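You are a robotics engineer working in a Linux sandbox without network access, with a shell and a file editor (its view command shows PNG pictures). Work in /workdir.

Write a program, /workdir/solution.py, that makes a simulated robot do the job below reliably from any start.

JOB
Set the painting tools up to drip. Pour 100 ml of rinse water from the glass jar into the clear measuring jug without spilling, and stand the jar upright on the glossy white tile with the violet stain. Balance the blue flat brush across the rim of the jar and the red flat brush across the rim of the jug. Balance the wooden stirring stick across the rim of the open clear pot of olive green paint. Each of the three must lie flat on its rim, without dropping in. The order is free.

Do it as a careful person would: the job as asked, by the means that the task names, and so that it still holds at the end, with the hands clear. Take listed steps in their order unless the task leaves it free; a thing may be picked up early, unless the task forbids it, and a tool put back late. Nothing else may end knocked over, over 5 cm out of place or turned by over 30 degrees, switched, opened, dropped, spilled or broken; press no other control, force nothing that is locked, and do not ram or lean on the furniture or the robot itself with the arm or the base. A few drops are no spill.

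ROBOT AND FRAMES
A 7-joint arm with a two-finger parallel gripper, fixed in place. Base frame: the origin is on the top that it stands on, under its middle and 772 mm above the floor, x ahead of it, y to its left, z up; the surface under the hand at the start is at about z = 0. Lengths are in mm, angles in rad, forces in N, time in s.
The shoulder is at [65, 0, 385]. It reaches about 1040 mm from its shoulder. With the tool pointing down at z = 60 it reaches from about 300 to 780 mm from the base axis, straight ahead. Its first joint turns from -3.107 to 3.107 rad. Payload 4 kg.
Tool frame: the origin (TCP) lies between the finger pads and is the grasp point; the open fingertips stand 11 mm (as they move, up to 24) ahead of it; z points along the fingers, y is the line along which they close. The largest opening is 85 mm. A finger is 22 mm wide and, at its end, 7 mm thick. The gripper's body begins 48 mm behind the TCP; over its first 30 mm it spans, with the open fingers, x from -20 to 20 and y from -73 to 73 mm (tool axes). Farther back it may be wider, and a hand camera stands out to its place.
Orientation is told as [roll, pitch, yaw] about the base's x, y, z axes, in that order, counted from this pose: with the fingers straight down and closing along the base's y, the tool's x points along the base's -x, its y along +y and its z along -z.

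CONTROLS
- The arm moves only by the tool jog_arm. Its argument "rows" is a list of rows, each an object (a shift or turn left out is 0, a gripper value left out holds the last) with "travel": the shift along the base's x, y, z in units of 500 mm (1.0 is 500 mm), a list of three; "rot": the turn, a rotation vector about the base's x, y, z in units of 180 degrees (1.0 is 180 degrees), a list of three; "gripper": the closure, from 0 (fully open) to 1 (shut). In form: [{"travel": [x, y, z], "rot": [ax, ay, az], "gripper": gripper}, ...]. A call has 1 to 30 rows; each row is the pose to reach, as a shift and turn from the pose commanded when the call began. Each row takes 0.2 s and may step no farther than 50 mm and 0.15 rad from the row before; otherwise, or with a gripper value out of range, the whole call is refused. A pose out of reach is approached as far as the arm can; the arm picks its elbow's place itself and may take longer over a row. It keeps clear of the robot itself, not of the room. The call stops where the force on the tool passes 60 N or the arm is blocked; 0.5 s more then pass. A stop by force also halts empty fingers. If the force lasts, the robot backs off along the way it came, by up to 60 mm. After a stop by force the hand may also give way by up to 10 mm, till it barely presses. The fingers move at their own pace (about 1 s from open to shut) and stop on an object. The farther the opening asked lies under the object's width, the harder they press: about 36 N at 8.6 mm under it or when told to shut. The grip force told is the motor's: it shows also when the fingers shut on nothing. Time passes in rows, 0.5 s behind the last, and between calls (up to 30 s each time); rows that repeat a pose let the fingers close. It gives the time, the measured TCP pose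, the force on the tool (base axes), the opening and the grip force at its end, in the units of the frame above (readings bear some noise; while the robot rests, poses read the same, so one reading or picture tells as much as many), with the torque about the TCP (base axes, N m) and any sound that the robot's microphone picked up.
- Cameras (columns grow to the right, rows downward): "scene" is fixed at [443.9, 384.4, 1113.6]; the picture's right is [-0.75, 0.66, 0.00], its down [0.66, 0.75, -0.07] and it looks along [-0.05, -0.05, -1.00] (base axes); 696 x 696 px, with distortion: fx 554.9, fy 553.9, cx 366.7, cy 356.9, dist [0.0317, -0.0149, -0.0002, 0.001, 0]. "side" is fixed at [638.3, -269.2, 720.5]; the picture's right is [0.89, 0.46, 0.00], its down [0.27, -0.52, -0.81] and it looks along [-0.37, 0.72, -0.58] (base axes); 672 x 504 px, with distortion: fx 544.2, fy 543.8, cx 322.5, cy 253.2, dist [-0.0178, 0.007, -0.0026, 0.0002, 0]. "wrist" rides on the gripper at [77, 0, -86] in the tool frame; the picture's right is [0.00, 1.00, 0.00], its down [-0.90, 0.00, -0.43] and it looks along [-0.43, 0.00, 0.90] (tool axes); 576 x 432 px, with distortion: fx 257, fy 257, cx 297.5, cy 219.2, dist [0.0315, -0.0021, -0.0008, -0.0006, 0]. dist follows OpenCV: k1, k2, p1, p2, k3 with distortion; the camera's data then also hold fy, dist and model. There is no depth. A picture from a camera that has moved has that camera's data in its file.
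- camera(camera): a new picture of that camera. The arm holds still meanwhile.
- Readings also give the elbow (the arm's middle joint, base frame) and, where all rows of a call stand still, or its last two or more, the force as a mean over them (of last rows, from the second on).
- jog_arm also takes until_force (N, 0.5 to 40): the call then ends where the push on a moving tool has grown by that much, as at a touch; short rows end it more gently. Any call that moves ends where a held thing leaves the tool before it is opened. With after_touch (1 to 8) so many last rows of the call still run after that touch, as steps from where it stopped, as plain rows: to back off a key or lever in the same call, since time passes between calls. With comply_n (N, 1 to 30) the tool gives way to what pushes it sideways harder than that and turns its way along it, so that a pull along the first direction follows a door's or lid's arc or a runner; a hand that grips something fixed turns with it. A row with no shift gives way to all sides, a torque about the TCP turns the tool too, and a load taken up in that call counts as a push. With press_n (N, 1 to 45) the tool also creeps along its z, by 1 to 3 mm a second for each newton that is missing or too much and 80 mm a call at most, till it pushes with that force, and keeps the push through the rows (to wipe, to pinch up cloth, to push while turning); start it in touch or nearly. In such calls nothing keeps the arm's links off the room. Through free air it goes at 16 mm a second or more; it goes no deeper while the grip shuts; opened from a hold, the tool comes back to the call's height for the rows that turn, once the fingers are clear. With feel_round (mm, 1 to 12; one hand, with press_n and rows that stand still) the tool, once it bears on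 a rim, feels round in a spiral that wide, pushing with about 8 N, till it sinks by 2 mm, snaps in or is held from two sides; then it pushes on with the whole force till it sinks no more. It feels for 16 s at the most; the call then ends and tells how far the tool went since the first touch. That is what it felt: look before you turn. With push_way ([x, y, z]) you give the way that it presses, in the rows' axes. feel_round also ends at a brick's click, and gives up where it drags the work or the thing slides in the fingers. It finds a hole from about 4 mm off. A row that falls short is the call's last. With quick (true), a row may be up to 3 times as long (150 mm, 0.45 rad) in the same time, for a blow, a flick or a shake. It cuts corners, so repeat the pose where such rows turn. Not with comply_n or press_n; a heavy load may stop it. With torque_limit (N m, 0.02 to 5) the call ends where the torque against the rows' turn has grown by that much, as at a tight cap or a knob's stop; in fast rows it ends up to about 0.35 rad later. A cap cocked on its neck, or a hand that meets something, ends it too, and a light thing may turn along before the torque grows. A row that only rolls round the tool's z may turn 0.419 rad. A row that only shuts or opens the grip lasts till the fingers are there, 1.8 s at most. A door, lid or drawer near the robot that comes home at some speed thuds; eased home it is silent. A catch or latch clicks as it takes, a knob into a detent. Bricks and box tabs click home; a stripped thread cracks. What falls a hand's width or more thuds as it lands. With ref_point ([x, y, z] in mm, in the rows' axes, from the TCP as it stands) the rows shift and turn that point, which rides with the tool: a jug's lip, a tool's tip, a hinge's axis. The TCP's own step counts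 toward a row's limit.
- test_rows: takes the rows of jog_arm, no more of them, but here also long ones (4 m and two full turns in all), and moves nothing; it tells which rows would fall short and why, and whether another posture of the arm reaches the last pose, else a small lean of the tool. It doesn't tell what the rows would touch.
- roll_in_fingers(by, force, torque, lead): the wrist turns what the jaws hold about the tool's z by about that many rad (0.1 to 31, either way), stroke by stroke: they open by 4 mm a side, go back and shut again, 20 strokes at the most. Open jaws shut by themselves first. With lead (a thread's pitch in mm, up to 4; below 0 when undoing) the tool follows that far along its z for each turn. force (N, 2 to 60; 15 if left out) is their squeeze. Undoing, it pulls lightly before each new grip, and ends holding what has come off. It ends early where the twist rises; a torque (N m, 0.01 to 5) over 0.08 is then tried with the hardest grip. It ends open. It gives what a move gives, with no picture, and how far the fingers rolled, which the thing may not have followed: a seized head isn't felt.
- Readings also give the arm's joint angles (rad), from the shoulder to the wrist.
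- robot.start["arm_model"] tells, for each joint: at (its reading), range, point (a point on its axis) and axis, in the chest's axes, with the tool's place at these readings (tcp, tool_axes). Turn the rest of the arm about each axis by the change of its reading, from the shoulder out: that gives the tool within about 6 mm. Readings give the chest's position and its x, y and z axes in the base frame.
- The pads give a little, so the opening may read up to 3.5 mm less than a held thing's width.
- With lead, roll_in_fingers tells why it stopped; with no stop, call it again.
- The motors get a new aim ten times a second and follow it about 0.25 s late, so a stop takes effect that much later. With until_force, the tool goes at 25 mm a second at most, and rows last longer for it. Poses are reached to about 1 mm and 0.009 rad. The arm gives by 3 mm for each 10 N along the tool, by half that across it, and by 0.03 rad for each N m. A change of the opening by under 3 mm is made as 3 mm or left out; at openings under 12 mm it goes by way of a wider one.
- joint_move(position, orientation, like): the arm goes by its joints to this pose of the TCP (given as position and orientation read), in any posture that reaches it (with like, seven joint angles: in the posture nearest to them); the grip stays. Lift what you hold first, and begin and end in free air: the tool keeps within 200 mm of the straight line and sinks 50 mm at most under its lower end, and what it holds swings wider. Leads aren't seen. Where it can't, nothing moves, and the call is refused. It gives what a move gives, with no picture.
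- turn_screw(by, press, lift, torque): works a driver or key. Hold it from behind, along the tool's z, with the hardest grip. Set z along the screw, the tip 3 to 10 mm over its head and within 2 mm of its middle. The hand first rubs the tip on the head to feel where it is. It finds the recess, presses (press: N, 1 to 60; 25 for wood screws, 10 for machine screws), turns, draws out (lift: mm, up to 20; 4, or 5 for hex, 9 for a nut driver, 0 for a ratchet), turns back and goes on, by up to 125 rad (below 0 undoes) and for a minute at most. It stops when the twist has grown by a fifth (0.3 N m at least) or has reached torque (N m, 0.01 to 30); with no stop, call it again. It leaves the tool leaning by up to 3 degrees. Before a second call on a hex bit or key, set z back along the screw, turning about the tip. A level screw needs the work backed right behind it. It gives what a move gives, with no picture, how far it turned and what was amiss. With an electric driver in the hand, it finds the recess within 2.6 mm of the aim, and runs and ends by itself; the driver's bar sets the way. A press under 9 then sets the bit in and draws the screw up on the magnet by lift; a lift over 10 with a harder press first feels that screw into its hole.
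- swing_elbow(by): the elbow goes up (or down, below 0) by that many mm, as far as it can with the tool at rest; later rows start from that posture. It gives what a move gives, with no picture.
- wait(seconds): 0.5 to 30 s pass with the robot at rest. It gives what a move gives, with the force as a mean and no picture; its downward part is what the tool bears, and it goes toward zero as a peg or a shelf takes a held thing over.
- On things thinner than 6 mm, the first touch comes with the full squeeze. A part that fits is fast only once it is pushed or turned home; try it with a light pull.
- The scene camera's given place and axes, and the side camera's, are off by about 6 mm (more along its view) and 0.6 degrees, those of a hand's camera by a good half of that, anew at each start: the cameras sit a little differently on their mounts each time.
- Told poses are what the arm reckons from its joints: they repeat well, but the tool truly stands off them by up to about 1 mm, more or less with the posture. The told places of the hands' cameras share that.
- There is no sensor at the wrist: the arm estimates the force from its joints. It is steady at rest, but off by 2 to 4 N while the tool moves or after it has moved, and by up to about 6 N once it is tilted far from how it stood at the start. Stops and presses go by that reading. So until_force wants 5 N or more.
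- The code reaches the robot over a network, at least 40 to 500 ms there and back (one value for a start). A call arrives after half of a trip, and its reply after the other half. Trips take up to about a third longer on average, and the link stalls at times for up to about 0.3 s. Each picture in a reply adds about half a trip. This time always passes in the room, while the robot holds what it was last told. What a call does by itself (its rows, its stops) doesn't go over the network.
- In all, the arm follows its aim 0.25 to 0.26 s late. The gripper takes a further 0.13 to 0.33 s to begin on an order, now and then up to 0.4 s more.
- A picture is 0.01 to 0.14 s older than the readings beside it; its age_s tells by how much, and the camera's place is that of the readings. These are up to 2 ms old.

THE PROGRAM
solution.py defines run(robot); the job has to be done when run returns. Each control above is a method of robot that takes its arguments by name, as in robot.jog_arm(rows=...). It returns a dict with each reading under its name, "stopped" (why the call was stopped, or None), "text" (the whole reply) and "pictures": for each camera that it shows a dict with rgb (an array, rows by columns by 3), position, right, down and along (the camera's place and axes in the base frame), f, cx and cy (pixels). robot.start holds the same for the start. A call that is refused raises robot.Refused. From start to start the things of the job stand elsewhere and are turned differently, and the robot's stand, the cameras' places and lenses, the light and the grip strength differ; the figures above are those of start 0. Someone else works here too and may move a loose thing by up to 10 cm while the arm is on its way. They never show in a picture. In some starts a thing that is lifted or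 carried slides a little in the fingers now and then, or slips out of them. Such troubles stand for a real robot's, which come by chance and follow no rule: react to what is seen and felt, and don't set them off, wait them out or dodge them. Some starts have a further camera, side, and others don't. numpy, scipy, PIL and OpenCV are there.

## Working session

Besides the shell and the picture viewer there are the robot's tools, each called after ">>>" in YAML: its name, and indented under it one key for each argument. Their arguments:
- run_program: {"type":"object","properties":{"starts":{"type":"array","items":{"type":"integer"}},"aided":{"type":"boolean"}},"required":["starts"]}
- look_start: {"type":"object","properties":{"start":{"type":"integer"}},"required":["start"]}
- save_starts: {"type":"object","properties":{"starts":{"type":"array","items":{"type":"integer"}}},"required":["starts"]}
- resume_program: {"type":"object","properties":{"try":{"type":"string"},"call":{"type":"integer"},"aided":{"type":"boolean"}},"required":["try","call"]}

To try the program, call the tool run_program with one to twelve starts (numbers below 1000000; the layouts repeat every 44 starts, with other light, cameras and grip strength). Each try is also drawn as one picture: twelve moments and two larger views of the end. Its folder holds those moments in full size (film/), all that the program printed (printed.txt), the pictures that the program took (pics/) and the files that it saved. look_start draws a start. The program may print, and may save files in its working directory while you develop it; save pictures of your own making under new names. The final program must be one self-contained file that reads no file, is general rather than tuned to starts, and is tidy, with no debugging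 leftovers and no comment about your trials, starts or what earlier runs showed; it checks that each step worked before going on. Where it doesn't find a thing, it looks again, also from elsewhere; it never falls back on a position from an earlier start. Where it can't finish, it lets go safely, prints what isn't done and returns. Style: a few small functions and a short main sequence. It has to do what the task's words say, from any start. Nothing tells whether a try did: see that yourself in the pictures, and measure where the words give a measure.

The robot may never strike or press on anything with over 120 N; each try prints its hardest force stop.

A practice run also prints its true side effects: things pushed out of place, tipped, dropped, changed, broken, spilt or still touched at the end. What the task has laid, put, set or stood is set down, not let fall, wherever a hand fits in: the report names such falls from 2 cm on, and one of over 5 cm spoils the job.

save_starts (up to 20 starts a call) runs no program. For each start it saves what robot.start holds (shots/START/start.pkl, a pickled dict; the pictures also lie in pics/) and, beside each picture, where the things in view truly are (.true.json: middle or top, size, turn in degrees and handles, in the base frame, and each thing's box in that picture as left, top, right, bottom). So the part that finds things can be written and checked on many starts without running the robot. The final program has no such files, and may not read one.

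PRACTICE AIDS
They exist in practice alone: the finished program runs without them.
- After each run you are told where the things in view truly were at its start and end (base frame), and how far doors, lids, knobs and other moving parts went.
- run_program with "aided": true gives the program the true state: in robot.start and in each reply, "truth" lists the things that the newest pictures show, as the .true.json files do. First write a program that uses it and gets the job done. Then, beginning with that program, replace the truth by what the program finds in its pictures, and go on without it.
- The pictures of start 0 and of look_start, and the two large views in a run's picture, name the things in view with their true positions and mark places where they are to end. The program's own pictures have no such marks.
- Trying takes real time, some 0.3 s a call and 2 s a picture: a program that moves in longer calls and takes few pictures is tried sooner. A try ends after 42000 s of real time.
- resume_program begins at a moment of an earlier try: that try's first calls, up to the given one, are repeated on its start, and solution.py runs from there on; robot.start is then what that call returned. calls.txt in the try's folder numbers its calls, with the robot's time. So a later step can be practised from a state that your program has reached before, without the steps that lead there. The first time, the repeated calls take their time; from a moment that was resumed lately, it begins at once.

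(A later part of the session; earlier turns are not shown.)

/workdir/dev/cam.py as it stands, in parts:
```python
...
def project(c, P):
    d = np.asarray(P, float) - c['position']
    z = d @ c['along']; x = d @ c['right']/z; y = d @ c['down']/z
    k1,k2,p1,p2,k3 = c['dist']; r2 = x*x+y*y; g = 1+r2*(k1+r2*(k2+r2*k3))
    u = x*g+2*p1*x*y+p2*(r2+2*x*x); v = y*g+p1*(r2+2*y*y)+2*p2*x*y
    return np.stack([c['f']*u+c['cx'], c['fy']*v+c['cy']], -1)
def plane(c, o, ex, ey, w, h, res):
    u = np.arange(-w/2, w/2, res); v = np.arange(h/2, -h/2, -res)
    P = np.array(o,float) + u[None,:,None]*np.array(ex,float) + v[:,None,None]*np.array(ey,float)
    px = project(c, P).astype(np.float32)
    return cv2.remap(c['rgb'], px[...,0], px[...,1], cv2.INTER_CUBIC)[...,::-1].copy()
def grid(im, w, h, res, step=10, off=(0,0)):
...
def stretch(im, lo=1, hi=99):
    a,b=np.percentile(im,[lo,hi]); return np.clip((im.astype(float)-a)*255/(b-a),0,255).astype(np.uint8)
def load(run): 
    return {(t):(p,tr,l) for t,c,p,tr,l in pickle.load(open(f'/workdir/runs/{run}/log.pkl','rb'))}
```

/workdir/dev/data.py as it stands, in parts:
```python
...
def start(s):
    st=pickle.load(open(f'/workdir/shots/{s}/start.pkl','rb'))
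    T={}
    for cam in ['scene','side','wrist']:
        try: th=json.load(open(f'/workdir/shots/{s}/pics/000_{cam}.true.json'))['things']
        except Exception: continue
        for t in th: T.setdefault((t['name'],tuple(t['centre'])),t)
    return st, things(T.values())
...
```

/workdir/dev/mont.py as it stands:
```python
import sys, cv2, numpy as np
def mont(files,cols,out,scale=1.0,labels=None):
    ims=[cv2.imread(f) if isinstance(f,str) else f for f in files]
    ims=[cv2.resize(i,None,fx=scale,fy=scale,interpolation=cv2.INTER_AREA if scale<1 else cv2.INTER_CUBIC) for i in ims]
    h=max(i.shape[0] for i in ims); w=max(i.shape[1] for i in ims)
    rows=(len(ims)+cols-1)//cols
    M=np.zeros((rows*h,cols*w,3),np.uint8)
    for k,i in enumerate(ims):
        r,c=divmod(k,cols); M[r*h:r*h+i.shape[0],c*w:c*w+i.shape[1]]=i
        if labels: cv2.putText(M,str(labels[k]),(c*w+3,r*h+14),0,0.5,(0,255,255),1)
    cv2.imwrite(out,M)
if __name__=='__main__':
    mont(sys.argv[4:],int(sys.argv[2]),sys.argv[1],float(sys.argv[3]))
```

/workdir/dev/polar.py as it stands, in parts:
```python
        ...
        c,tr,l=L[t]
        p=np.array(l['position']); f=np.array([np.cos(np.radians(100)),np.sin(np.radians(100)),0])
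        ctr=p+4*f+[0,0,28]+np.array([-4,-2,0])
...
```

View /workdir/view/a.png

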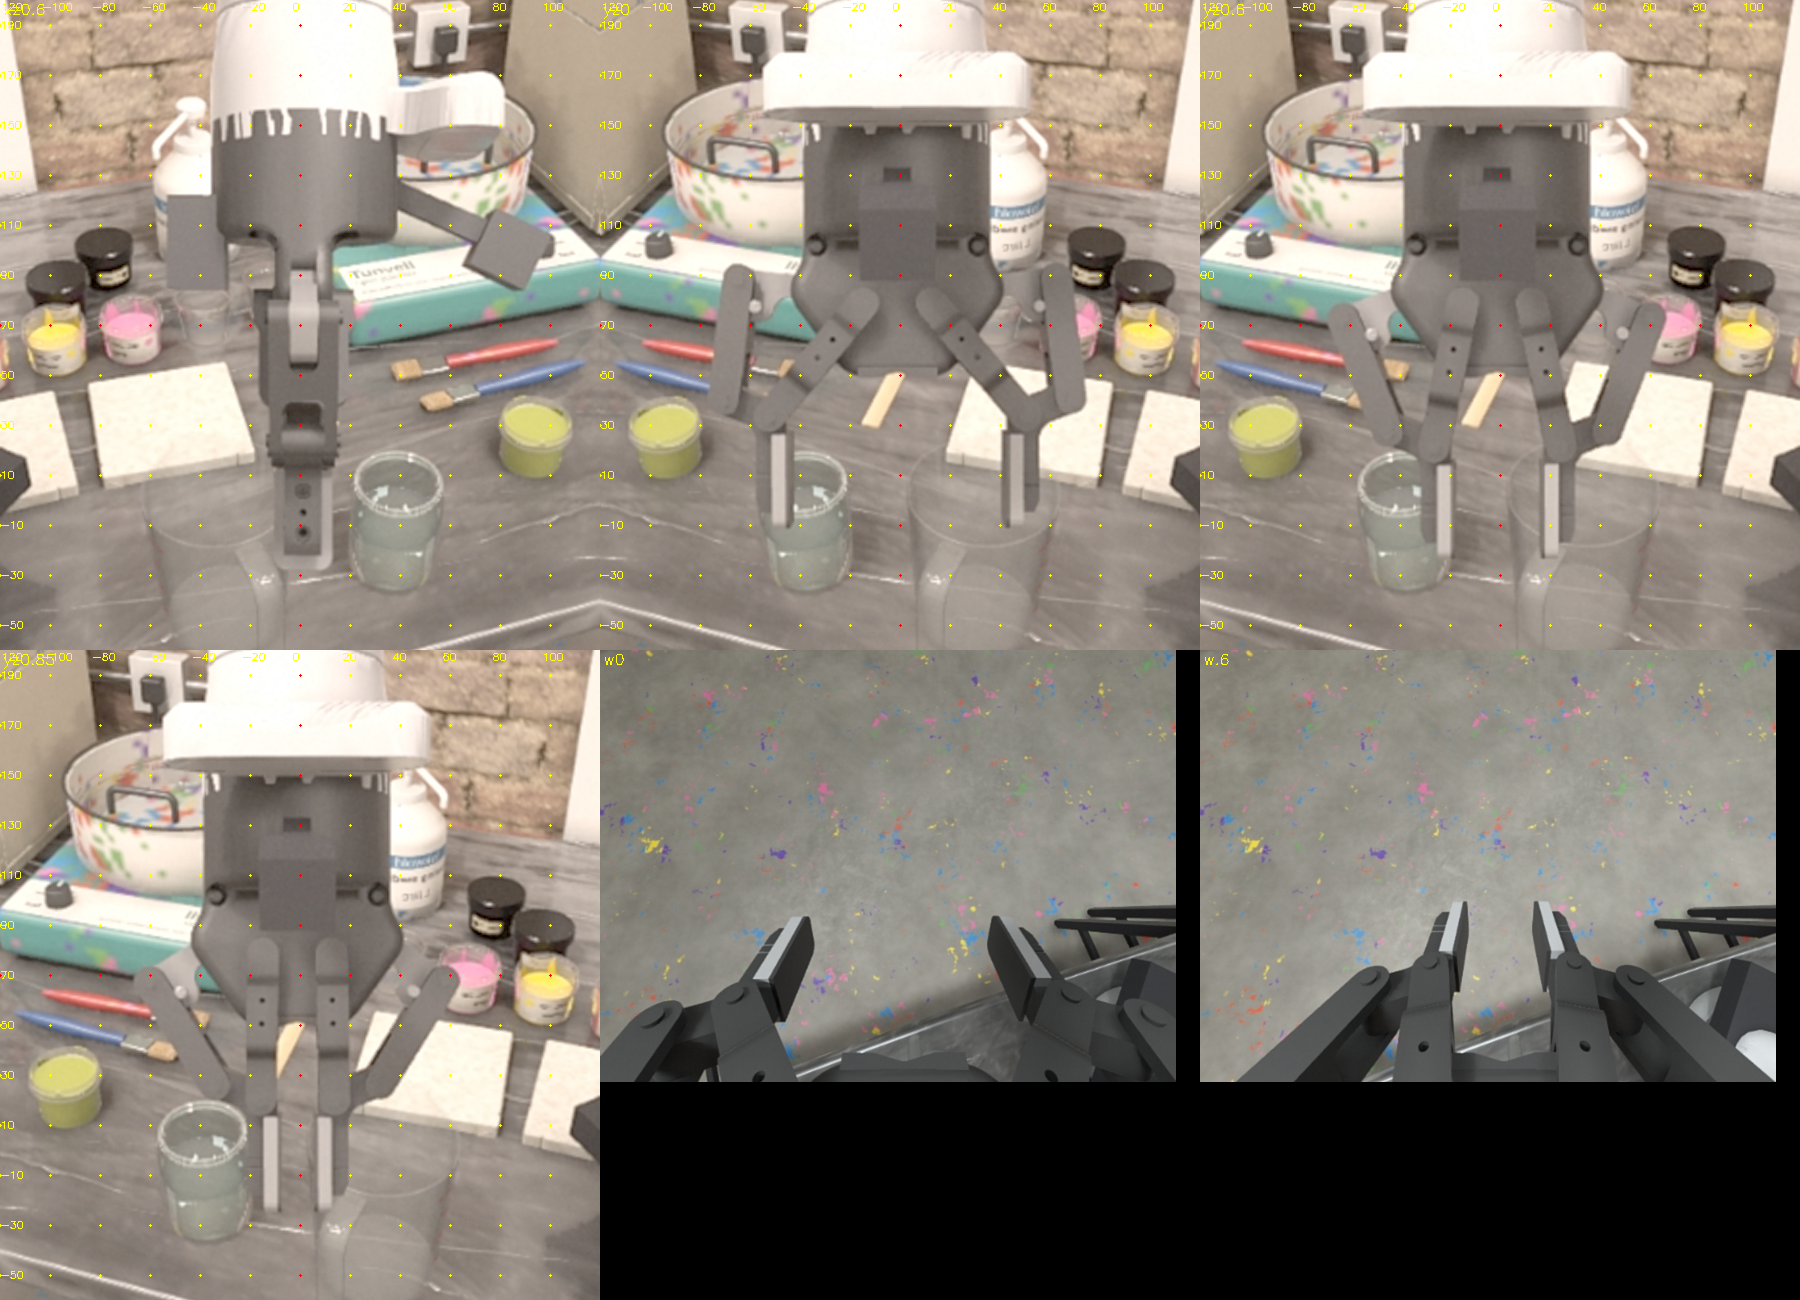

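```bash
cd /workdir; python - <<'EOF'
import sys; sys.path.insert(0,'dev')
from cam import *; from data import *
def bal(rgb):
    f=rgb.astype(np.float32)+1
    g=f.mean(2,keepdims=True); r=f/g; m=(np.abs(r-1).max(2)<.2)&(g[...,0]>30)&(g[...,0]<230)
    return f/np.median(r[m],0), np.median(g), np.median(r[m],0)
S={}
for s in range(60):
    st,T=start(s); c=dict(st['pictures']['scene']); f,med,cast=bal(c['rgb']); 
    hsv=cv2.cvtColor((f/255).astype(np.float32),cv2.COLOR_RGB2HSV)
    S.setdefault('cast',[]).append([*cast]); S.setdefault('med',[]).append([med,0,0])
    th=json.load(open(f'shots/{s}/pics/000_scene.true.json'))['things']
    for t in th:
        if t['name'] in('pot of yellow paint','canvas','pot of red paint'): T[t['name']]=(np.array(t['centre'][:2]),0)
    for k,z,u,R,key in [('pot',46,0,10,'sat'),('pot of yellow paint',46,0,10,'sat'),('canvas',17,0,30,'mid'),('tile',8,45,8,'mid'),('tile',8,0,15,'sat'),('stick',3,0,25,'sat'),('blue',8,-35,22,'sat'),('red',8,-35,22,'sat'),('blue',5,84,18,'tan')]:
        if k not in T: continue
        p,y=T[k]; g=np.mgrid[-R:R+1,-R:R+1].reshape(2,-1).T
        P=np.c_[p+u*np.array([np.cos(y),np.sin(y)])+g,np.full(len(g),z)]
        px=np.clip(project(c,P).round().astype(int),0,695); v=hsv[px[:,1],px[:,0]]
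        if key!='mid':
            w=v[:,1]*v[:,2]; v=v[w>=np.percentile(w,85)]
        h=np.degrees(np.angle(np.exp(1j*np.radians(v[:,0])).mean()))
        S.setdefault(k+str(u)+key,[]).append([h if k!='blue' and k!='tile' else h%360,np.median(v[:,1]),np.median(v[:,2])])
np.set_printoptions(precision=2,suppress=True,linewidth=200)
for k,v in S.items():
    print(k,*np.percentile(v,[0,5,50,95,100],axis=0).T)
EOF
```

```text
cast [0.97 0.99 1.03 1.09 1.1 ] [0.99 1.   1.01 1.02 1.03] [0.89 0.9  0.95 1.   1.01]
med [ 76.33  88.55 117.5  134.82 139.  ] [0. 0. 0. 0. 0.] [0. 0. 0. 0. 0.]
pot0sat [-132.27   67.08   67.88   69.09   74.8 ] [0.08 0.52 0.58 0.6  0.61] [0.48 0.6  0.77 0.89 1.06]
pot of yellow paint0sat [52.27 52.56 54.53 62.34 64.52] [0.57 0.62 0.74 0.9  0.91] [0.84 0.87 0.96 0.99 0.99]
canvas0mid [-167.24 -159.06   58.47  161.36  173.22] [0.01 0.01 0.03 0.09 0.11] [0.44 0.53 0.93 1.04 1.06]
tile45mid [193.6  204.11 220.47 292.56 328.49] [0.   0.01 0.07 0.15 0.19] [0.76 0.92 1.03 1.1  1.12]
tile0sat [221.16 248.17 254.36 260.04 289.81] [0.04 0.12 0.29 0.39 0.4 ] [0.66 0.83 1.01 1.08 1.12]
stick0sat [35.15 35.88 41.71 58.85 78.48] [0.11 0.17 0.28 0.34 0.35] [0.67 0.79 0.93 0.99 1.  ]
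blue-35sat [220.12 220.67 221.37 226.51 236.5 ] [0.4  0.43 0.54 0.6  0.61] [0.39 0.5  0.67 0.78 0.88]
red-35sat [-1.68 -0.7   0.83  2.46  2.56] [0.51 0.58 0.64 0.69 0.7 ] [0.48 0.6  0.74 0.83 0.84]
blue84tan [33.07 33.49 34.71 35.38 35.51] [0.41 0.42 0.45 0.47 0.49] [0.45 0.54 0.66 0.78 0.81]
```

```bash
cd /workdir; python - <<'EOF'
import sys; sys.path.insert(0,'dev')
from cam import *; from base import *
for r in ['004_start0','005_start34','006_start34','007_start0','008_start34']:
    print(r,list(load(r)))
EOF
```

```text
004_start0 ['jug top', 'brush top', 'jar top', 'jar top near', 'jar 30', 'jar 30 near', 'scene']
005_start34 ['jug top', 'brush top', 'pot top', 'jar top', 'jar 20', 'jar 5', 'jar -10', 'side', 'jar 5 far', 'jug 10', 'jug 5']
006_start34 ['stick pre', 'stick closed', 'stick lifted', 'stick over', 'stick done', 'jar pre', 'jar at', 'jar closed', 'jar lifted', 'side', 'jar done']
007_start0 []
008_start34 ['pre', 'closed', 'L0', 'S0', 'T46a', 'T46', 'L46', 'SL46', 'T52a', 'T52', 'L52', 'SL52', 'T58a', 'S58', 'T58', 'L58', 'SL58', 'T64a', 'T64', 'L64', 'SL64', 'T70a', 'S70', 'T70', 'L70', 'SL70', 'T76a', 'T76', 'L76', 'SL76', 'T82a', 'T82', 'L82', 'SL82', 'T95a', 'T95', 'L95', 'SL95', 'jug top', 'jug 10', 'jug 5', 'jug -8']
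```

```bash
cd /workdir; python - <<'EOF'
import sys; sys.path.insert(0,'dev')
from cam import *; from base import *; from data import *
ims=[];lab=[]
for run,s in [('004_start0',0),('005_start34',34)]:
    L=load(run); st,T=start(s)
    p,y=T['jug']; ex=[np.cos(y),np.sin(y),0]; ey=[-np.sin(y),np.cos(y),0]
    for z in (145,2):
        ims.append(grid(stretch(plane(L['jug top'][0],[*p,z],ex,ey,240,180,.4)),240,180,.4,20)); lab.append(f'jug {z}')
    p,y=T['blue']; ex=[np.cos(y),np.sin(y),0]; ey=[-np.sin(y),np.cos(y),0]
    ims.append(grid(plane(L['brush top'][0],[*p,8],ex,ey,240,180,.4),240,180,.4,20)); lab.append('brush')
L=load('008_start34')
for t in ['T46','T52','jug top']: ims.append(L[t][0]['rgb'][...,::-1]); lab.append(t)
mont(ims,3,'view/a.png',1,lab)
EOF
```

```text
(no output)
```

View /workdir/view/a.png

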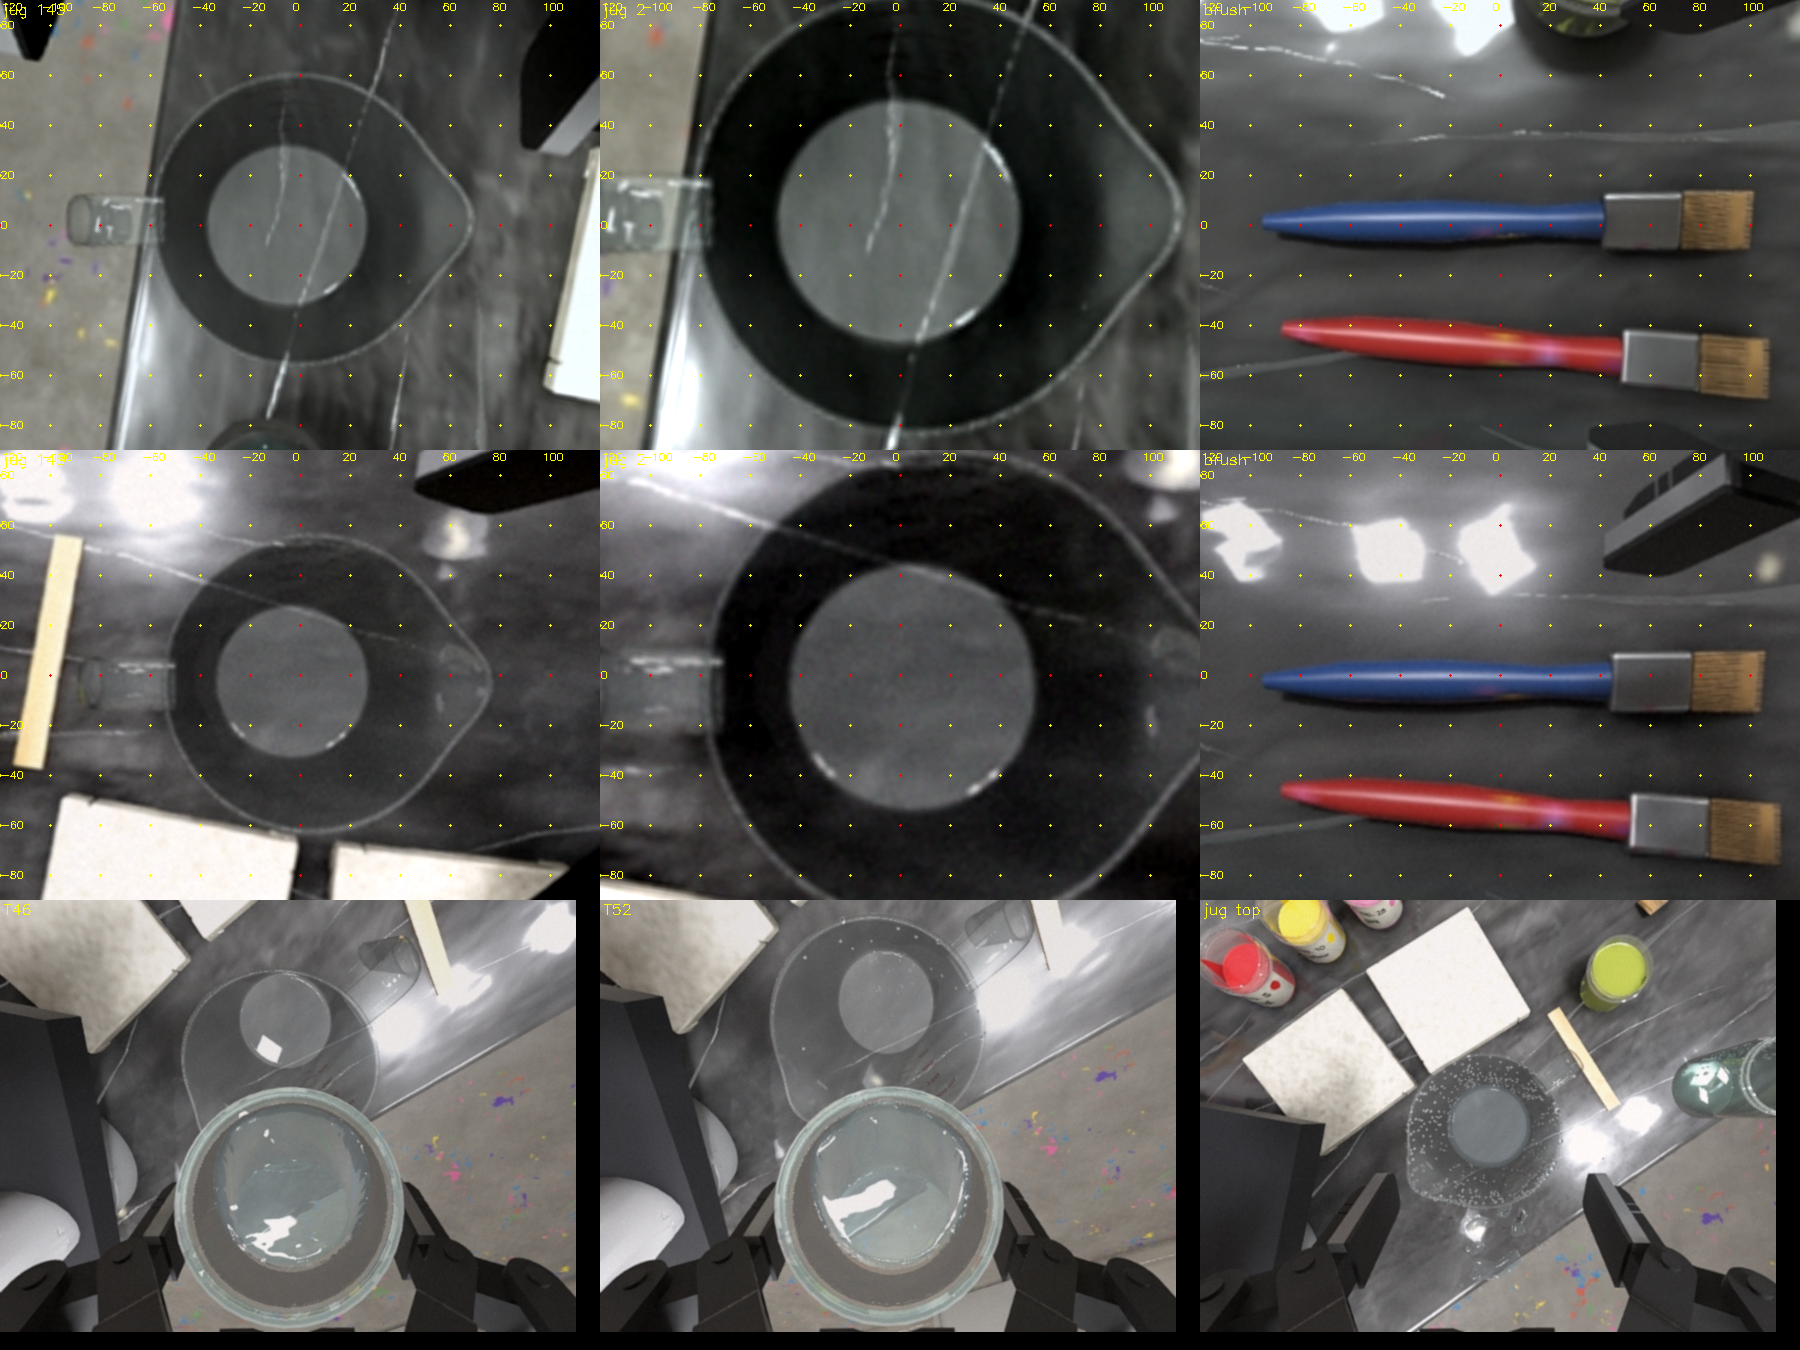

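```bash
cd /workdir; cat > dev/vis.py <<'EOF'
import cv2
import numpy as np
from scipy.signal import fftconvolve


def project(view, points):
    """Pixel places of base-frame points."""
    rays = (points - view['position']) @ np.transpose([view['right'], view['down'], view['along']])
    x, y = np.moveaxis(np.clip(rays[..., :2] / np.maximum(rays[..., 2:], 1), -2, 2), -1, 0)
    k1, k2, p1, p2, k3 = view['dist']
    r2 = x * x + y * y
    gain = 1 + r2 * (k1 + r2 * (k2 + r2 * k3))
    column = view['cx'] + view['f'] * (x * gain + 2 * p1 * x * y + p2 * (r2 + 2 * x * x))
    row = view['cy'] + view['fy'] * (y * gain + 2 * p2 * x * y + p1 * (r2 + 2 * y * y))
    return np.stack([column, row], -1).astype(np.float32)


def sample(view, points):
    """Colours at a grid of base-frame points, and where these are in sight."""
    pixels = project(view, points)
    return (cv2.remap(view['rgb'], pixels, None, cv2.INTER_LINEAR, borderMode=cv2.BORDER_REPLICATE),
            cv2.remap(view['clear'], pixels, None, cv2.INTER_LINEAR))


def balanced(rgb):
    """The picture without its colour cast, from 0 to 1."""
    rgb = rgb.astype(np.float32) + 1
    cast = rgb / rgb.mean(2, keepdims=True)
    cast = np.median(cast[(abs(cast - 1).max(2) < .2) & (rgb.min(2) > 30) & (rgb.max(2) < 240)], 0)
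    return np.minimum(rgb * cast.max() / cast / 256, 1)


def ramp(values, low, high):
    return np.clip((values - low) / (high - low), 0, 1)


def tint(hue, spread, saturation):
    def cue(rgb):
        h, s, v = cv2.split(cv2.cvtColor(rgb, cv2.COLOR_RGB2HSV))
        return (ramp(abs((h - hue + 180) % 360 - 180), spread, spread / 2)
                * ramp(s, saturation / 2, saturation) * ramp(v, .1, .25))
    return cue


def white(rgb):
    return ramp(rgb.min(2), .3, .8)


def edges(rgb):
    """Edge directions as complex numbers of twice the angle, alike for faint and strong edges."""
    along_x, along_y = np.gradient(cv2.GaussianBlur(np.log(rgb.mean(2) + .05), (0, 0), .8))
    square = (along_x + 1j * along_y) ** 2
    return square / (cv2.GaussianBlur(abs(square), (0, 0), 1) + .008 ** 2)


def disc(radius):
    return lambda u, v: np.hypot(u, v) - radius


def box(start, end, half_width):
    return lambda u, v: np.maximum(np.maximum(start - u, u - end), abs(v) - half_width)


def jug_rim(u, v):
    return np.hypot(u, v) - 57.5 - 13.5 * np.exp(-(np.arctan2(v, u) / .33) ** 2)


BRISTLES = (6, tint(35, 16, .3), box(70, 97, 11), .3)
LOOKS = {
    'jar': (360, [(100, edges, disc(35.5), 1)]),
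    'jug': (360, [(145, edges, jug_rim, .5), (3, edges, disc(48), .4), (130, edges, box(-92, -50, 10), .1)]),
    'pot': (360, [(46, tint(71, 11, .4), disc(30), 1)]),
    'tile': (90, [(8, white, box(-75, 75, 75), .6), (8, tint(255, 40, .12), disc(22), .4)]),
    'stick': (180, [(3, tint(42, 24, .16), box(-75, 75, 9), 1)]),
    'blue': (360, [(8, tint(223, 24, .35), box(-93, 40, 6.5), .7), BRISTLES]),
    'red': (360, [(8, tint(0, 24, .4), box(-93, 40, 6.5), .7), BRISTLES]),
}


def kernel(cue, outline, heading, step):
    x, y = step * np.mgrid[-(110 // step):110 // step + 1, -(110 // step):110 // step + 1]
    distance = outline(x * np.cos(heading) + y * np.sin(heading), y * np.cos(heading) - x * np.sin(heading))
    if cue is edges:
        along_x, along_y = np.gradient(distance, step)
        band = np.exp(-(distance / 2.5) ** 2)
        return band * (along_x - 1j * along_y) ** 2 / band.sum()
    inside = ramp(distance, step / 2, -step / 2)
    around = (distance < 10) - inside
    return inside / inside.sum() - around / around.sum()


def scores(name, views, centre, reach, step, headings, lift=0):
    n = (reach + 110) // step
    grid = step * np.moveaxis(np.mgrid[-n:n + 1, -n:n + 1], 0, -1) + centre
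    total = 0
    for height, cue, outline, weight in LOOKS[name][1]:
        points = np.dstack([grid, np.full(grid.shape[:2], height + lift)])
        found = np.mean([cue(rgb) * clear for rgb, clear in (sample(view, points) for view in views)], 0)
        total = total + weight * np.array([fftconvolve(found, kernel(cue, outline, h, step)[::-1, ::-1], 'valid').real for h in headings])
    m = 110 // step
    return total, grid[m:-m, m:-m]
EOF
cat > dev/t_scene.py <<'EOF'
import sys,time; sys.path.insert(0,'dev')
from vis import *; from data import *
names=sys.argv[1].split(','); S=eval(sys.argv[2])
for s in S:
    st,T=start(s); v=dict(st['pictures']['scene']); v['rgb']=balanced(v['rgb']); v['clear']=np.ones(v['rgb'].shape[:2],np.float32)
    P=np.array(v['position']); A=np.array(v['along']); c=(P-A*P[2]/A[2])[:2]
    out=[]; t0=time.time()
    for n in names:
        H=np.radians(np.arange(0,LOOKS[n][0],{'jar':360,'pot':360,'jug':30}.get(n,10)))
        sc,g=scores(n,[v],c,650,2,H); b=sc.max(0)
        d=np.linalg.norm(g-T[n][0],axis=2); near=d<35
        i=np.unravel_index(np.where(near,b,-9).argmax(),b.shape); j=np.unravel_index(np.where(d>90,b,-9).argmax(),b.shape)
        dh=(np.degrees(H[sc[:,i[0],i[1]].argmax()]-T[n][1])+LOOKS[n][0]/2)%LOOKS[n][0]-LOOKS[n][0]/2
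        out.append(f"{n} {b[i]:.2f}/{b[j]:.2f}{'!!' if b[j]>b[i] else '! ' if b[j]>.8*b[i] else '  '} e{d[i]:2.0f}"+(f" h{dh:4.0f}" if len(H)>1 else ''))
    print(f'{s:2d}',' | '.join(out),f'{time.time()-t0:.0f}s',flush=True)
EOF
(python dev/t_scene.py jar,jug,pot,tile,stick,blue,red 'range(0,30)' > /tmp/a.txt &  python dev/t_scene.py jar,jug,pot,tile,stick,blue,red 'range(30,60)' > /tmp/b.txt; wait); cat /tmp/a.txt /tmp/b.txt
```

```text
 0 jar 1.02/0.89!  e 6 | jug 0.75/0.42   e 9 h   6 | pot 0.86/0.01   e10 | tile 0.46/0.44!  e 8 h  -1 | stick 0.58/0.27   e 8 h  -5 | blue 0.75/0.36   e 8 h   2 | red 0.59/0.33   e 9 h  -3 6s
 1 jar 0.90/0.95!! e 7 | jug 0.65/0.43   e 7 h   4 | pot 0.86/0.04   e 4 | tile 0.16/0.41!! e22 h  40 | stick 0.17/0.35!! e10 h  -5 | blue 0.70/0.39   e 4 h   2 | red 0.57/0.34   e 2 h  -3 5s
 2 jar 0.82/0.95!! e 6 | jug 0.63/0.43   e 5 h   5 | pot 0.87/0.01   e11 | tile 0.32/0.53!! e 9 h   0 | stick 0.71/0.31   e 9 h  -5 | blue 0.71/0.40   e11 h   2 | red 0.71/0.40   e11 h  -3 5s
 3 jar 1.03/0.83!  e10 | jug 0.90/0.38   e 9 h 131 | pot 0.83/0.01   e 8 | tile 0.36/0.46!! e 8 h   4 | stick 0.63/0.29   e 8 h  -3 | blue 0.72/0.35   e 8 h   2 | red 0.64/0.31   e 9 h  -3 4s
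 4 jar 1.00/0.90!  e 3 | jug 0.59/0.38   e 3 h  18 | pot 0.84/0.01   e 5 | tile 0.56/0.45!  e 7 h  -2 | stick 0.63/0.31   e 8 h  -5 | blue 0.74/0.34   e 6 h   2 | red 0.61/0.30   e 8 h  -3 4s
 5 jar 0.91/0.96!! e30 | jug 0.82/0.41   e 8 h   1 | pot 0.87/0.01   e 5 | tile 0.61/0.54!  e11 h   1 | stick 0.73/0.33   e 4 h  -3 | blue 0.75/0.39   e 4 h   2 | red 0.67/0.35   e 4 h  -3 6s
 6 jar 1.05/0.80   e 4 | jug 0.85/0.34   e 8 h -19 | pot 0.87/0.01   e 6 | tile 0.65/0.53!  e 6 h  -5 | stick 0.76/0.42   e10 h   0 | blue 0.76/0.40   e 9 h   2 | red 0.66/0.38   e 8 h  -3 5s
 7 jar 0.95/0.68   e19 | jug 0.85/0.34   e20 h   0 | pot 0.91/0.01   e18 | tile 0.39/0.51!! e18 h   4 | stick 0.66/0.30   e19 h  -5 | blue 0.74/0.47   e18 h   2 | red 0.66/0.39   e16 h  -3 5s
 8 jar 0.99/0.86!  e 6 | jug 0.63/0.41   e 4 h   3 | pot 0.84/0.23   e 0 | tile 0.62/0.49   e 8 h  -3 | stick 0.68/0.56!  e 2 h  -5 | blue 0.75/0.37   e 2 h   2 | red 0.66/0.43   e 1 h  -3 5s
 9 jar 1.01/0.87!  e 5 | jug 0.68/0.32   e 7 h  -9 | pot 0.80/0.01   e 8 | tile 0.56/0.48!  e 5 h  -4 | stick 0.66/0.29   e 7 h  -5 | blue 0.74/0.39   e 6 h   2 | red 0.66/0.36   e 8 h  -3 6s
10 jar 0.91/1.00!! e11 | jug 0.64/0.38   e12 h   9 | pot 0.88/0.01   e16 | tile 0.33/0.51!! e15 h   5 | stick 0.66/0.30   e15 h  -6 | blue 0.74/0.40   e14 h   2 | red 0.63/0.35   e14 h  -3 4s
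11 jar 0.91/0.73!  e 5 | jug 0.60/0.34   e 5 h-108 | pot 0.84/0.01   e 9 | tile 0.43/0.47!! e14 h  -3 | stick 0.63/0.36   e 9 h  -7 | blue 0.74/0.45   e12 h   2 | red 0.66/0.38   e 9 h  -3 4s
12 jar 1.00/0.91!  e16 | jug 0.50/0.40!  e15 h -13 | pot 0.85/0.01   e14 | tile 0.64/0.47   e20 h   0 | stick 0.67/0.37   e15 h   3 | blue 0.75/0.35   e15 h   2 | red 0.66/0.33   e16 h  -3 6s
13 jar 1.02/0.85!  e16 | jug 0.51/0.35   e13 h-173 | pot 0.83/0.02   e12 | tile 0.63/0.45   e12 h   4 | stick 0.42/0.52!! e14 h   3 | blue 0.73/0.30   e14 h   2 | red 0.55/0.45!  e16 h  -3 6s
14 jar 1.02/0.97!  e 5 | jug 0.54/0.37   e 5 h  16 | pot 0.80/0.01   e 4 | tile 0.63/0.45   e 2 h  -1 | stick 0.74/0.41   e 5 h   1 | blue 0.72/0.39   e 4 h   2 | red 0.66/0.36   e 2 h  -3 5s
15 jar 1.07/0.92!  e 2 | jug 0.52/0.39   e 7 h -10 | pot 0.85/0.02   e 7 | tile 0.24/0.45!! e 6 h   1 | stick 0.33/0.27!  e10 h  -2 | blue 0.70/0.36   e 6 h   2 | red 0.62/0.32   e 7 h  -3 6s
16 jar 0.98/1.00!! e 5 | jug 0.82/0.37   e 9 h   0 | pot 0.80/0.02   e10 | tile 0.69/0.48   e11 h  -2 | stick 0.64/0.37   e 8 h   5 | blue 0.75/0.42   e11 h   2 | red 0.64/0.37   e 9 h  -3 5s
17 jar 1.04/0.75   e12 | jug 0.81/0.34   e 6 h  -6 | pot 0.85/0.01   e 9 | tile 0.63/0.49   e11 h   0 | stick 0.71/0.32   e11 h  -5 | blue 0.75/0.35   e 9 h   2 | red 0.65/0.31   e10 h  -3 5s
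18 jar 0.80/0.91!! e11 | jug 0.65/0.38   e15 h   4 | pot 0.90/0.01   e15 | tile 0.53/0.54!! e20 h   2 | stick 0.68/0.32   e15 h  -5 | blue 0.76/0.47   e18 h   2 | red 0.66/0.39   e15 h  -3 5s
19 jar 1.01/0.95!  e12 | jug 0.67/0.39   e13 h   7 | pot 0.82/0.02   e16 | tile 0.64/0.32   e14 h  -5 | stick 0.74/0.36   e15 h  -3 | blue 0.75/0.39   e15 h   2 | red 0.66/0.37   e15 h  -3 6s
20 jar 1.05/0.89!  e10 | jug 0.67/0.41   e 6 h  -8 | pot 0.82/0.01   e 6 | tile 0.45/0.52!! e13 h  -1 | stick 0.66/0.29   e 7 h   5 | blue 0.73/0.38   e 6 h  -3 | red 0.75/0.42   e 7 h   2 6s
21 jar 1.02/0.93!  e10 | jug 0.61/0.41   e16 h   3 | pot 0.80/0.03   e12 | tile 0.60/0.46   e10 h   1 | stick 0.61/0.53!  e13 h  -5 | blue 0.77/0.35   e13 h   2 | red 0.64/0.43   e12 h  -3 5s
22 jar 0.96/0.98!! e 7 | jug 0.86/0.39   e 3 h  -4 | pot 0.85/0.01   e 5 | tile 0.35/0.49!! e 4 h  -4 | stick 0.67/0.35   e 5 h  -5 | blue 0.75/0.38   e 4 h   2 | red 0.61/0.33   e 5 h  -3 6s
23 jar 1.05/0.81   e 3 | jug 0.75/0.39   e 6 h  -5 | pot 0.81/0.02   e 4 | tile 0.56/0.47!  e12 h   4 | stick 0.64/0.49   e 3 h   5 | blue 0.74/0.39   e 7 h   2 | red 0.57/0.44   e 6 h  -3 6s
24 jar 1.06/0.81   e 9 | jug 0.44/0.46!! e 7 h   2 | pot 0.86/0.01   e13 | tile 0.21/0.51!! e16 h  -2 | stick 0.67/0.31   e13 h  -5 | blue 0.75/0.34   e15 h   2 | red 0.66/0.31   e16 h  -3 5s
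25 jar 0.91/0.98!! e 8 | jug 0.77/0.39   e10 h  -2 | pot 0.85/0.01   e12 | tile 0.43/0.47!! e15 h   5 | stick 0.58/0.26   e 7 h  -7 | blue 0.72/0.43   e13 h   2 | red 0.63/0.36   e10 h  -3 5s
26 jar 1.00/0.87!  e22 | jug 0.73/0.37   e17 h  -2 | pot 0.81/0.02   e20 | tile 0.71/0.51   e21 h  -2 | stick 0.63/0.42   e20 h  -4 | blue 0.73/0.26   e19 h   2 | red 0.61/0.27   e22 h  -3 5s
27 jar 1.04/0.93!  e11 | jug 0.56/0.39   e20 h  37 | pot 0.78/0.01   e14 | tile 0.69/0.41   e15 h  -2 | stick 0.72/0.51   e15 h  -3 | blue 0.74/0.32   e13 h   2 | red 0.66/0.35   e15 h  -3 5s
28 jar 1.01/0.98!  e 4 | jug 0.58/0.40   e 4 h   4 | pot 0.83/0.02   e 0 | tile 0.37/0.45!! e 2 h  -4 | stick 0.63/0.36   e 8 h  -1 | blue 0.73/0.38   e 1 h   2 | red 0.65/0.35   e 2 h  -3 5s
29 jar 1.01/0.75   e30 | jug 0.81/0.31   e18 h -36 | pot 0.85/0.01   e19 | tile 0.66/0.49   e29 h  -4 | stick 0.70/0.41   e23 h   4 | blue 0.72/0.29   e23 h   2 | red 0.68/0.34   e24 h  -3 6s
30 jar 1.03/0.92!  e10 | jug 0.65/0.35   e 9 h -14 | pot 0.80/0.03   e10 | tile 0.66/0.41   e 7 h   4 | stick 0.65/0.33   e13 h  -5 | blue 0.73/0.40   e13 h   2 | red 0.65/0.36   e12 h  -3 6s
31 jar 0.96/0.97!! e21 | jug 0.59/0.43   e20 h -21 | pot 0.80/0.01   e19 | tile 0.63/0.47   e23 h  -3 | stick 0.62/0.43   e20 h  -4 | blue 0.71/0.29   e18 h   2 | red 0.66/0.33   e20 h  -3 6s
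32 jar 0.92/0.87!  e 9 | jug 0.83/0.32   e 7 h  -5 | pot 0.84/0.01   e 6 | tile 0.73/0.52   e12 h  -2 | stick 0.69/0.38   e 7 h   5 | blue 0.79/0.41   e10 h   2 | red 0.62/0.37   e 9 h  -3 5s
33 jar 0.82/0.96!! e 7 | jug 0.72/0.48   e 9 h   9 | pot 0.41/0.01   e12 | tile 0.17/0.37!! e15 h   5 | stick 0.67/0.28   e 9 h  -5 | blue 0.75/0.45   e10 h   2 | red 0.66/0.39   e 8 h  -3 4s
34 jar 0.87/0.90!! e 6 | jug 0.74/0.38   e 2 h   7 | pot 0.21/0.01   e 2 | tile 0.32/0.48!! e 4 h   0 | stick 0.50/0.30   e 2 h  -3 | blue 0.76/0.38   e 2 h   2 | red 0.61/0.36   e 4 h  -3 4s
35 jar 1.02/0.67   e11 | jug 0.65/0.40   e11 h   3 | pot 0.87/0.01   e 9 | tile 0.50/0.42!  e 9 h   0 | stick 0.47/0.44!  e13 h  -7 | blue 0.74/0.33   e 8 h  -3 | red 0.65/0.33   e10 h   2 5s
36 jar 1.01/0.88!  e 7 | jug 0.60/0.47   e 9 h   9 | pot 0.85/0.01   e13 | tile 0.32/0.53!! e11 h  -2 | stick 0.61/0.28   e10 h  -5 | blue 0.74/0.41   e12 h   2 | red 0.65/0.36   e12 h  -3 5s
37 jar 1.03/0.83!  e20 | jug 0.65/0.38   e19 h -11 | pot 0.80/0.01   e18 | tile 0.55/0.40   e16 h   3 | stick 0.49/0.54!! e14 h  -5 | blue 0.70/0.37   e17 h   2 | red 0.55/0.37   e18 h  -3 5s
38 jar 1.00/1.01!! e 7 | jug 0.80/0.39   e10 h   8 | pot 0.82/0.01   e10 | tile 0.60/0.50!  e11 h  -4 | stick 0.66/0.34   e 9 h   5 | blue 0.76/0.42   e10 h   2 | red 0.65/0.37   e 9 h  -3 5s
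39 jar 0.75/0.70!  e22 | jug 0.45/0.33   e17 h -15 | pot 0.90/0.01   e15 | tile 0.63/0.36   e20 h   0 | stick 0.78/0.35   e17 h  -3 | blue 0.77/0.42   e15 h   2 | red 0.67/0.38   e14 h  -3 6s
40 jar 1.03/0.97!  e 3 | jug 0.77/0.40   e 1 h  -6 | pot 0.00/0.01!! e20 | tile 0.59/0.51!  e 2 h  -1 | stick 0.66/0.34   e 1 h   5 | blue 0.78/0.39   e 1 h   2 | red 0.64/0.37   e 2 h  -3 5s
41 jar 1.00/0.99!  e10 | jug 0.74/0.37   e10 h  -3 | pot 0.80/0.03   e 7 | tile 0.57/0.46!  e 8 h   1 | stick 0.70/0.44   e12 h  -5 | blue 0.73/0.34   e 7 h   2 | red 0.62/0.32   e 8 h  -3 4s
42 jar 0.87/0.93!! e13 | jug 0.76/0.34   e14 h-110 | pot 0.87/0.01   e16 | tile 0.42/0.50!! e17 h  -3 | stick 0.74/0.36   e17 h  -5 | blue 0.74/0.38   e18 h   2 | red 0.66/0.37   e19 h  -3 6s
43 jar 1.01/0.77   e 4 | jug 0.82/0.38   e 0 h  14 | pot 0.81/0.01   e 2 | tile 0.67/0.29   e 4 h  -4 | stick 0.68/0.32   e 3 h   5 | blue 0.72/0.36   e 4 h  -3 | red 0.75/0.38   e 3 h   2 6s
44 jar 1.03/0.95!  e 8 | jug 0.72/0.39   e10 h   6 | pot 0.81/0.01   e11 | tile 0.49/0.40!  e13 h  -1 | stick 0.36/0.29!  e10 h  -5 | blue 0.74/0.40   e13 h   2 | red 0.52/0.30   e12 h  -3 6s
45 jar 1.04/0.90!  e 3 | jug 0.78/0.36   e 7 h -86 | pot 0.87/0.04   e 3 | tile 0.58/0.42   e 6 h   0 | stick 0.69/0.49   e 9 h  -5 | blue 0.72/0.37   e 4 h   2 | red 0.62/0.37   e 4 h  -3 6s
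46 jar 0.98/0.88!  e 7 | jug 0.45/0.39!  e10 h   5 | pot 0.81/0.01   e 6 | tile 0.67/0.47   e 6 h   0 | stick 0.65/0.44   e 9 h  -5 | blue 0.76/0.37   e 7 h   2 | red 0.68/0.34   e 7 h  -3 5s
47 jar 1.02/0.87!  e 3 | jug 0.64/0.38   e 5 h  11 | pot 0.75/0.01   e 4 | tile 0.65/0.48   e 1 h   4 | stick 0.68/0.53   e 3 h  -3 | blue 0.76/0.37   e 2 h   2 | red 0.61/0.34   e 2 h  -3 5s
48 jar 1.00/0.91!  e 8 | jug 0.69/0.36   e13 h -12 | pot 0.80/0.02   e11 | tile 0.71/0.51   e10 h  -2 | stick 0.65/0.47   e11 h  -5 | blue 0.75/0.42   e10 h   2 | red 0.66/0.38   e 9 h  -3 5s
49 jar 0.90/1.02!! e12 | jug 0.69/0.36   e10 h   1 | pot 0.83/0.01   e 8 | tile 0.55/0.53!  e14 h   1 | stick 0.77/0.31   e10 h  -3 | blue 0.73/0.37   e 8 h   2 | red 0.68/0.34   e12 h  -3 5s
50 jar 1.02/0.84!  e 9 | jug 0.72/0.37   e 9 h 101 | pot 0.83/0.01   e 9 | tile 0.50/0.39   e11 h   5 | stick 0.58/0.34   e16 h   0 | blue 0.73/0.39   e12 h   2 | red 0.56/0.32   e12 h  -3 5s
51 jar 1.00/0.90!  e14 | jug 0.93/0.34   e11 h   0 | pot 0.86/0.03   e12 | tile 0.42/0.44!! e17 h   4 | stick 0.66/0.36   e15 h   5 | blue 0.76/0.39   e15 h   2 | red 0.61/0.36   e16 h  -3 5s
52 jar 1.00/0.98!  e 9 | jug 0.55/0.39   e 3 h   3 | pot 0.80/0.01   e 4 | tile 0.68/0.51   e 7 h  -3 | stick 0.62/0.45   e 6 h  -5 | blue 0.72/0.34   e 7 h   2 | red 0.64/0.34   e 5 h  -3 6s
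53 jar 0.86/0.71!  e 2 | jug 0.60/0.38   e 7 h -39 | pot 0.89/0.01   e 8 | tile 0.30/0.50!! e 4 h  -4 | stick 0.70/0.30   e 5 h  -5 | blue 0.78/0.41   e 6 h   2 | red 0.63/0.38   e 4 h  -3 6s
54 jar 0.99/0.79   e12 | jug 0.84/0.36   e 8 h   9 | pot 0.85/0.01   e 8 | tile 0.68/0.51   e15 h  -5 | stick 0.65/0.34   e12 h   4 | blue 0.76/0.36   e10 h   2 | red 0.63/0.34   e10 h  -3 6s
55 jar 0.87/0.95!! e28 | jug 0.71/0.37   e 4 h -18 | pot 0.87/0.01   e 2 | tile 0.15/0.50!! e 1 h  -3 | stick 0.62/0.31   e 4 h  -7 | blue 0.72/0.38   e 1 h   2 | red 0.63/0.36   e 4 h  -3 5s
56 jar 1.01/0.86!  e10 | jug 0.56/0.35   e13 h -13 | pot 0.85/0.01   e15 | tile 0.71/0.52   e12 h   0 | stick 0.76/0.42   e17 h   3 | blue 0.79/0.37   e15 h   2 | red 0.64/0.34   e17 h  -3 5s
57 jar 1.06/0.87!  e15 | jug 0.71/0.33   e 9 h   7 | pot 0.79/0.01   e14 | tile 0.71/0.52   e17 h   4 | stick 0.72/0.38   e13 h   3 | blue 0.74/0.36   e14 h   2 | red 0.68/0.35   e14 h  -3 5s
58 jar 1.04/0.93!  e 7 | jug 0.51/0.40   e 5 h-104 | pot 0.84/0.01   e 5 | tile 0.19/0.46!! e 2 h  -1 | stick 0.57/0.30   e 4 h   1 | blue 0.76/0.41   e 4 h   2 | red 0.67/0.38   e 4 h  -3 6s
59 jar 0.89/0.69   e13 | jug 0.72/0.40   e10 h -10 | pot 0.85/0.01   e 8 | tile 0.63/0.54!  e 8 h   1 | stick 0.81/0.29   e 7 h  -2 | blue 0.74/0.39   e 5 h   2 | red 0.72/0.37   e 6 h  -3 5s
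```

```bash
cd /workdir; python - <<'EOF'
import sys; sys.path.insert(0,'dev')
from cam import *; from data import *; import vis
ims=[];lab=[]
for n,z,S in [('tile',8,[1,15,24,33,55,58,2,10]),('stick',3,[1,13,37,15,44,35,21,8]),('pot',46,[34,40,33,0,8,1,47,44]),('jar',100,[2,18,33,39,5,55,53,0])]:
    for s in S:
        st,T=start(s); c=dict(st['pictures']['scene']); c['rgb']=(vis.balanced(c['rgb'])*255).astype(np.uint8)
        w=250 if n in('tile','stick') else 150
        ims.append(plane(c,[*T[n][0],z],[1,0,0],[0,1,0],w,w,w/230)[:230,:230]); lab.append(f'{n}{s}')
mont(ims,8,'view/a.png',1,lab)
EOF
```

```text
(no output)
```

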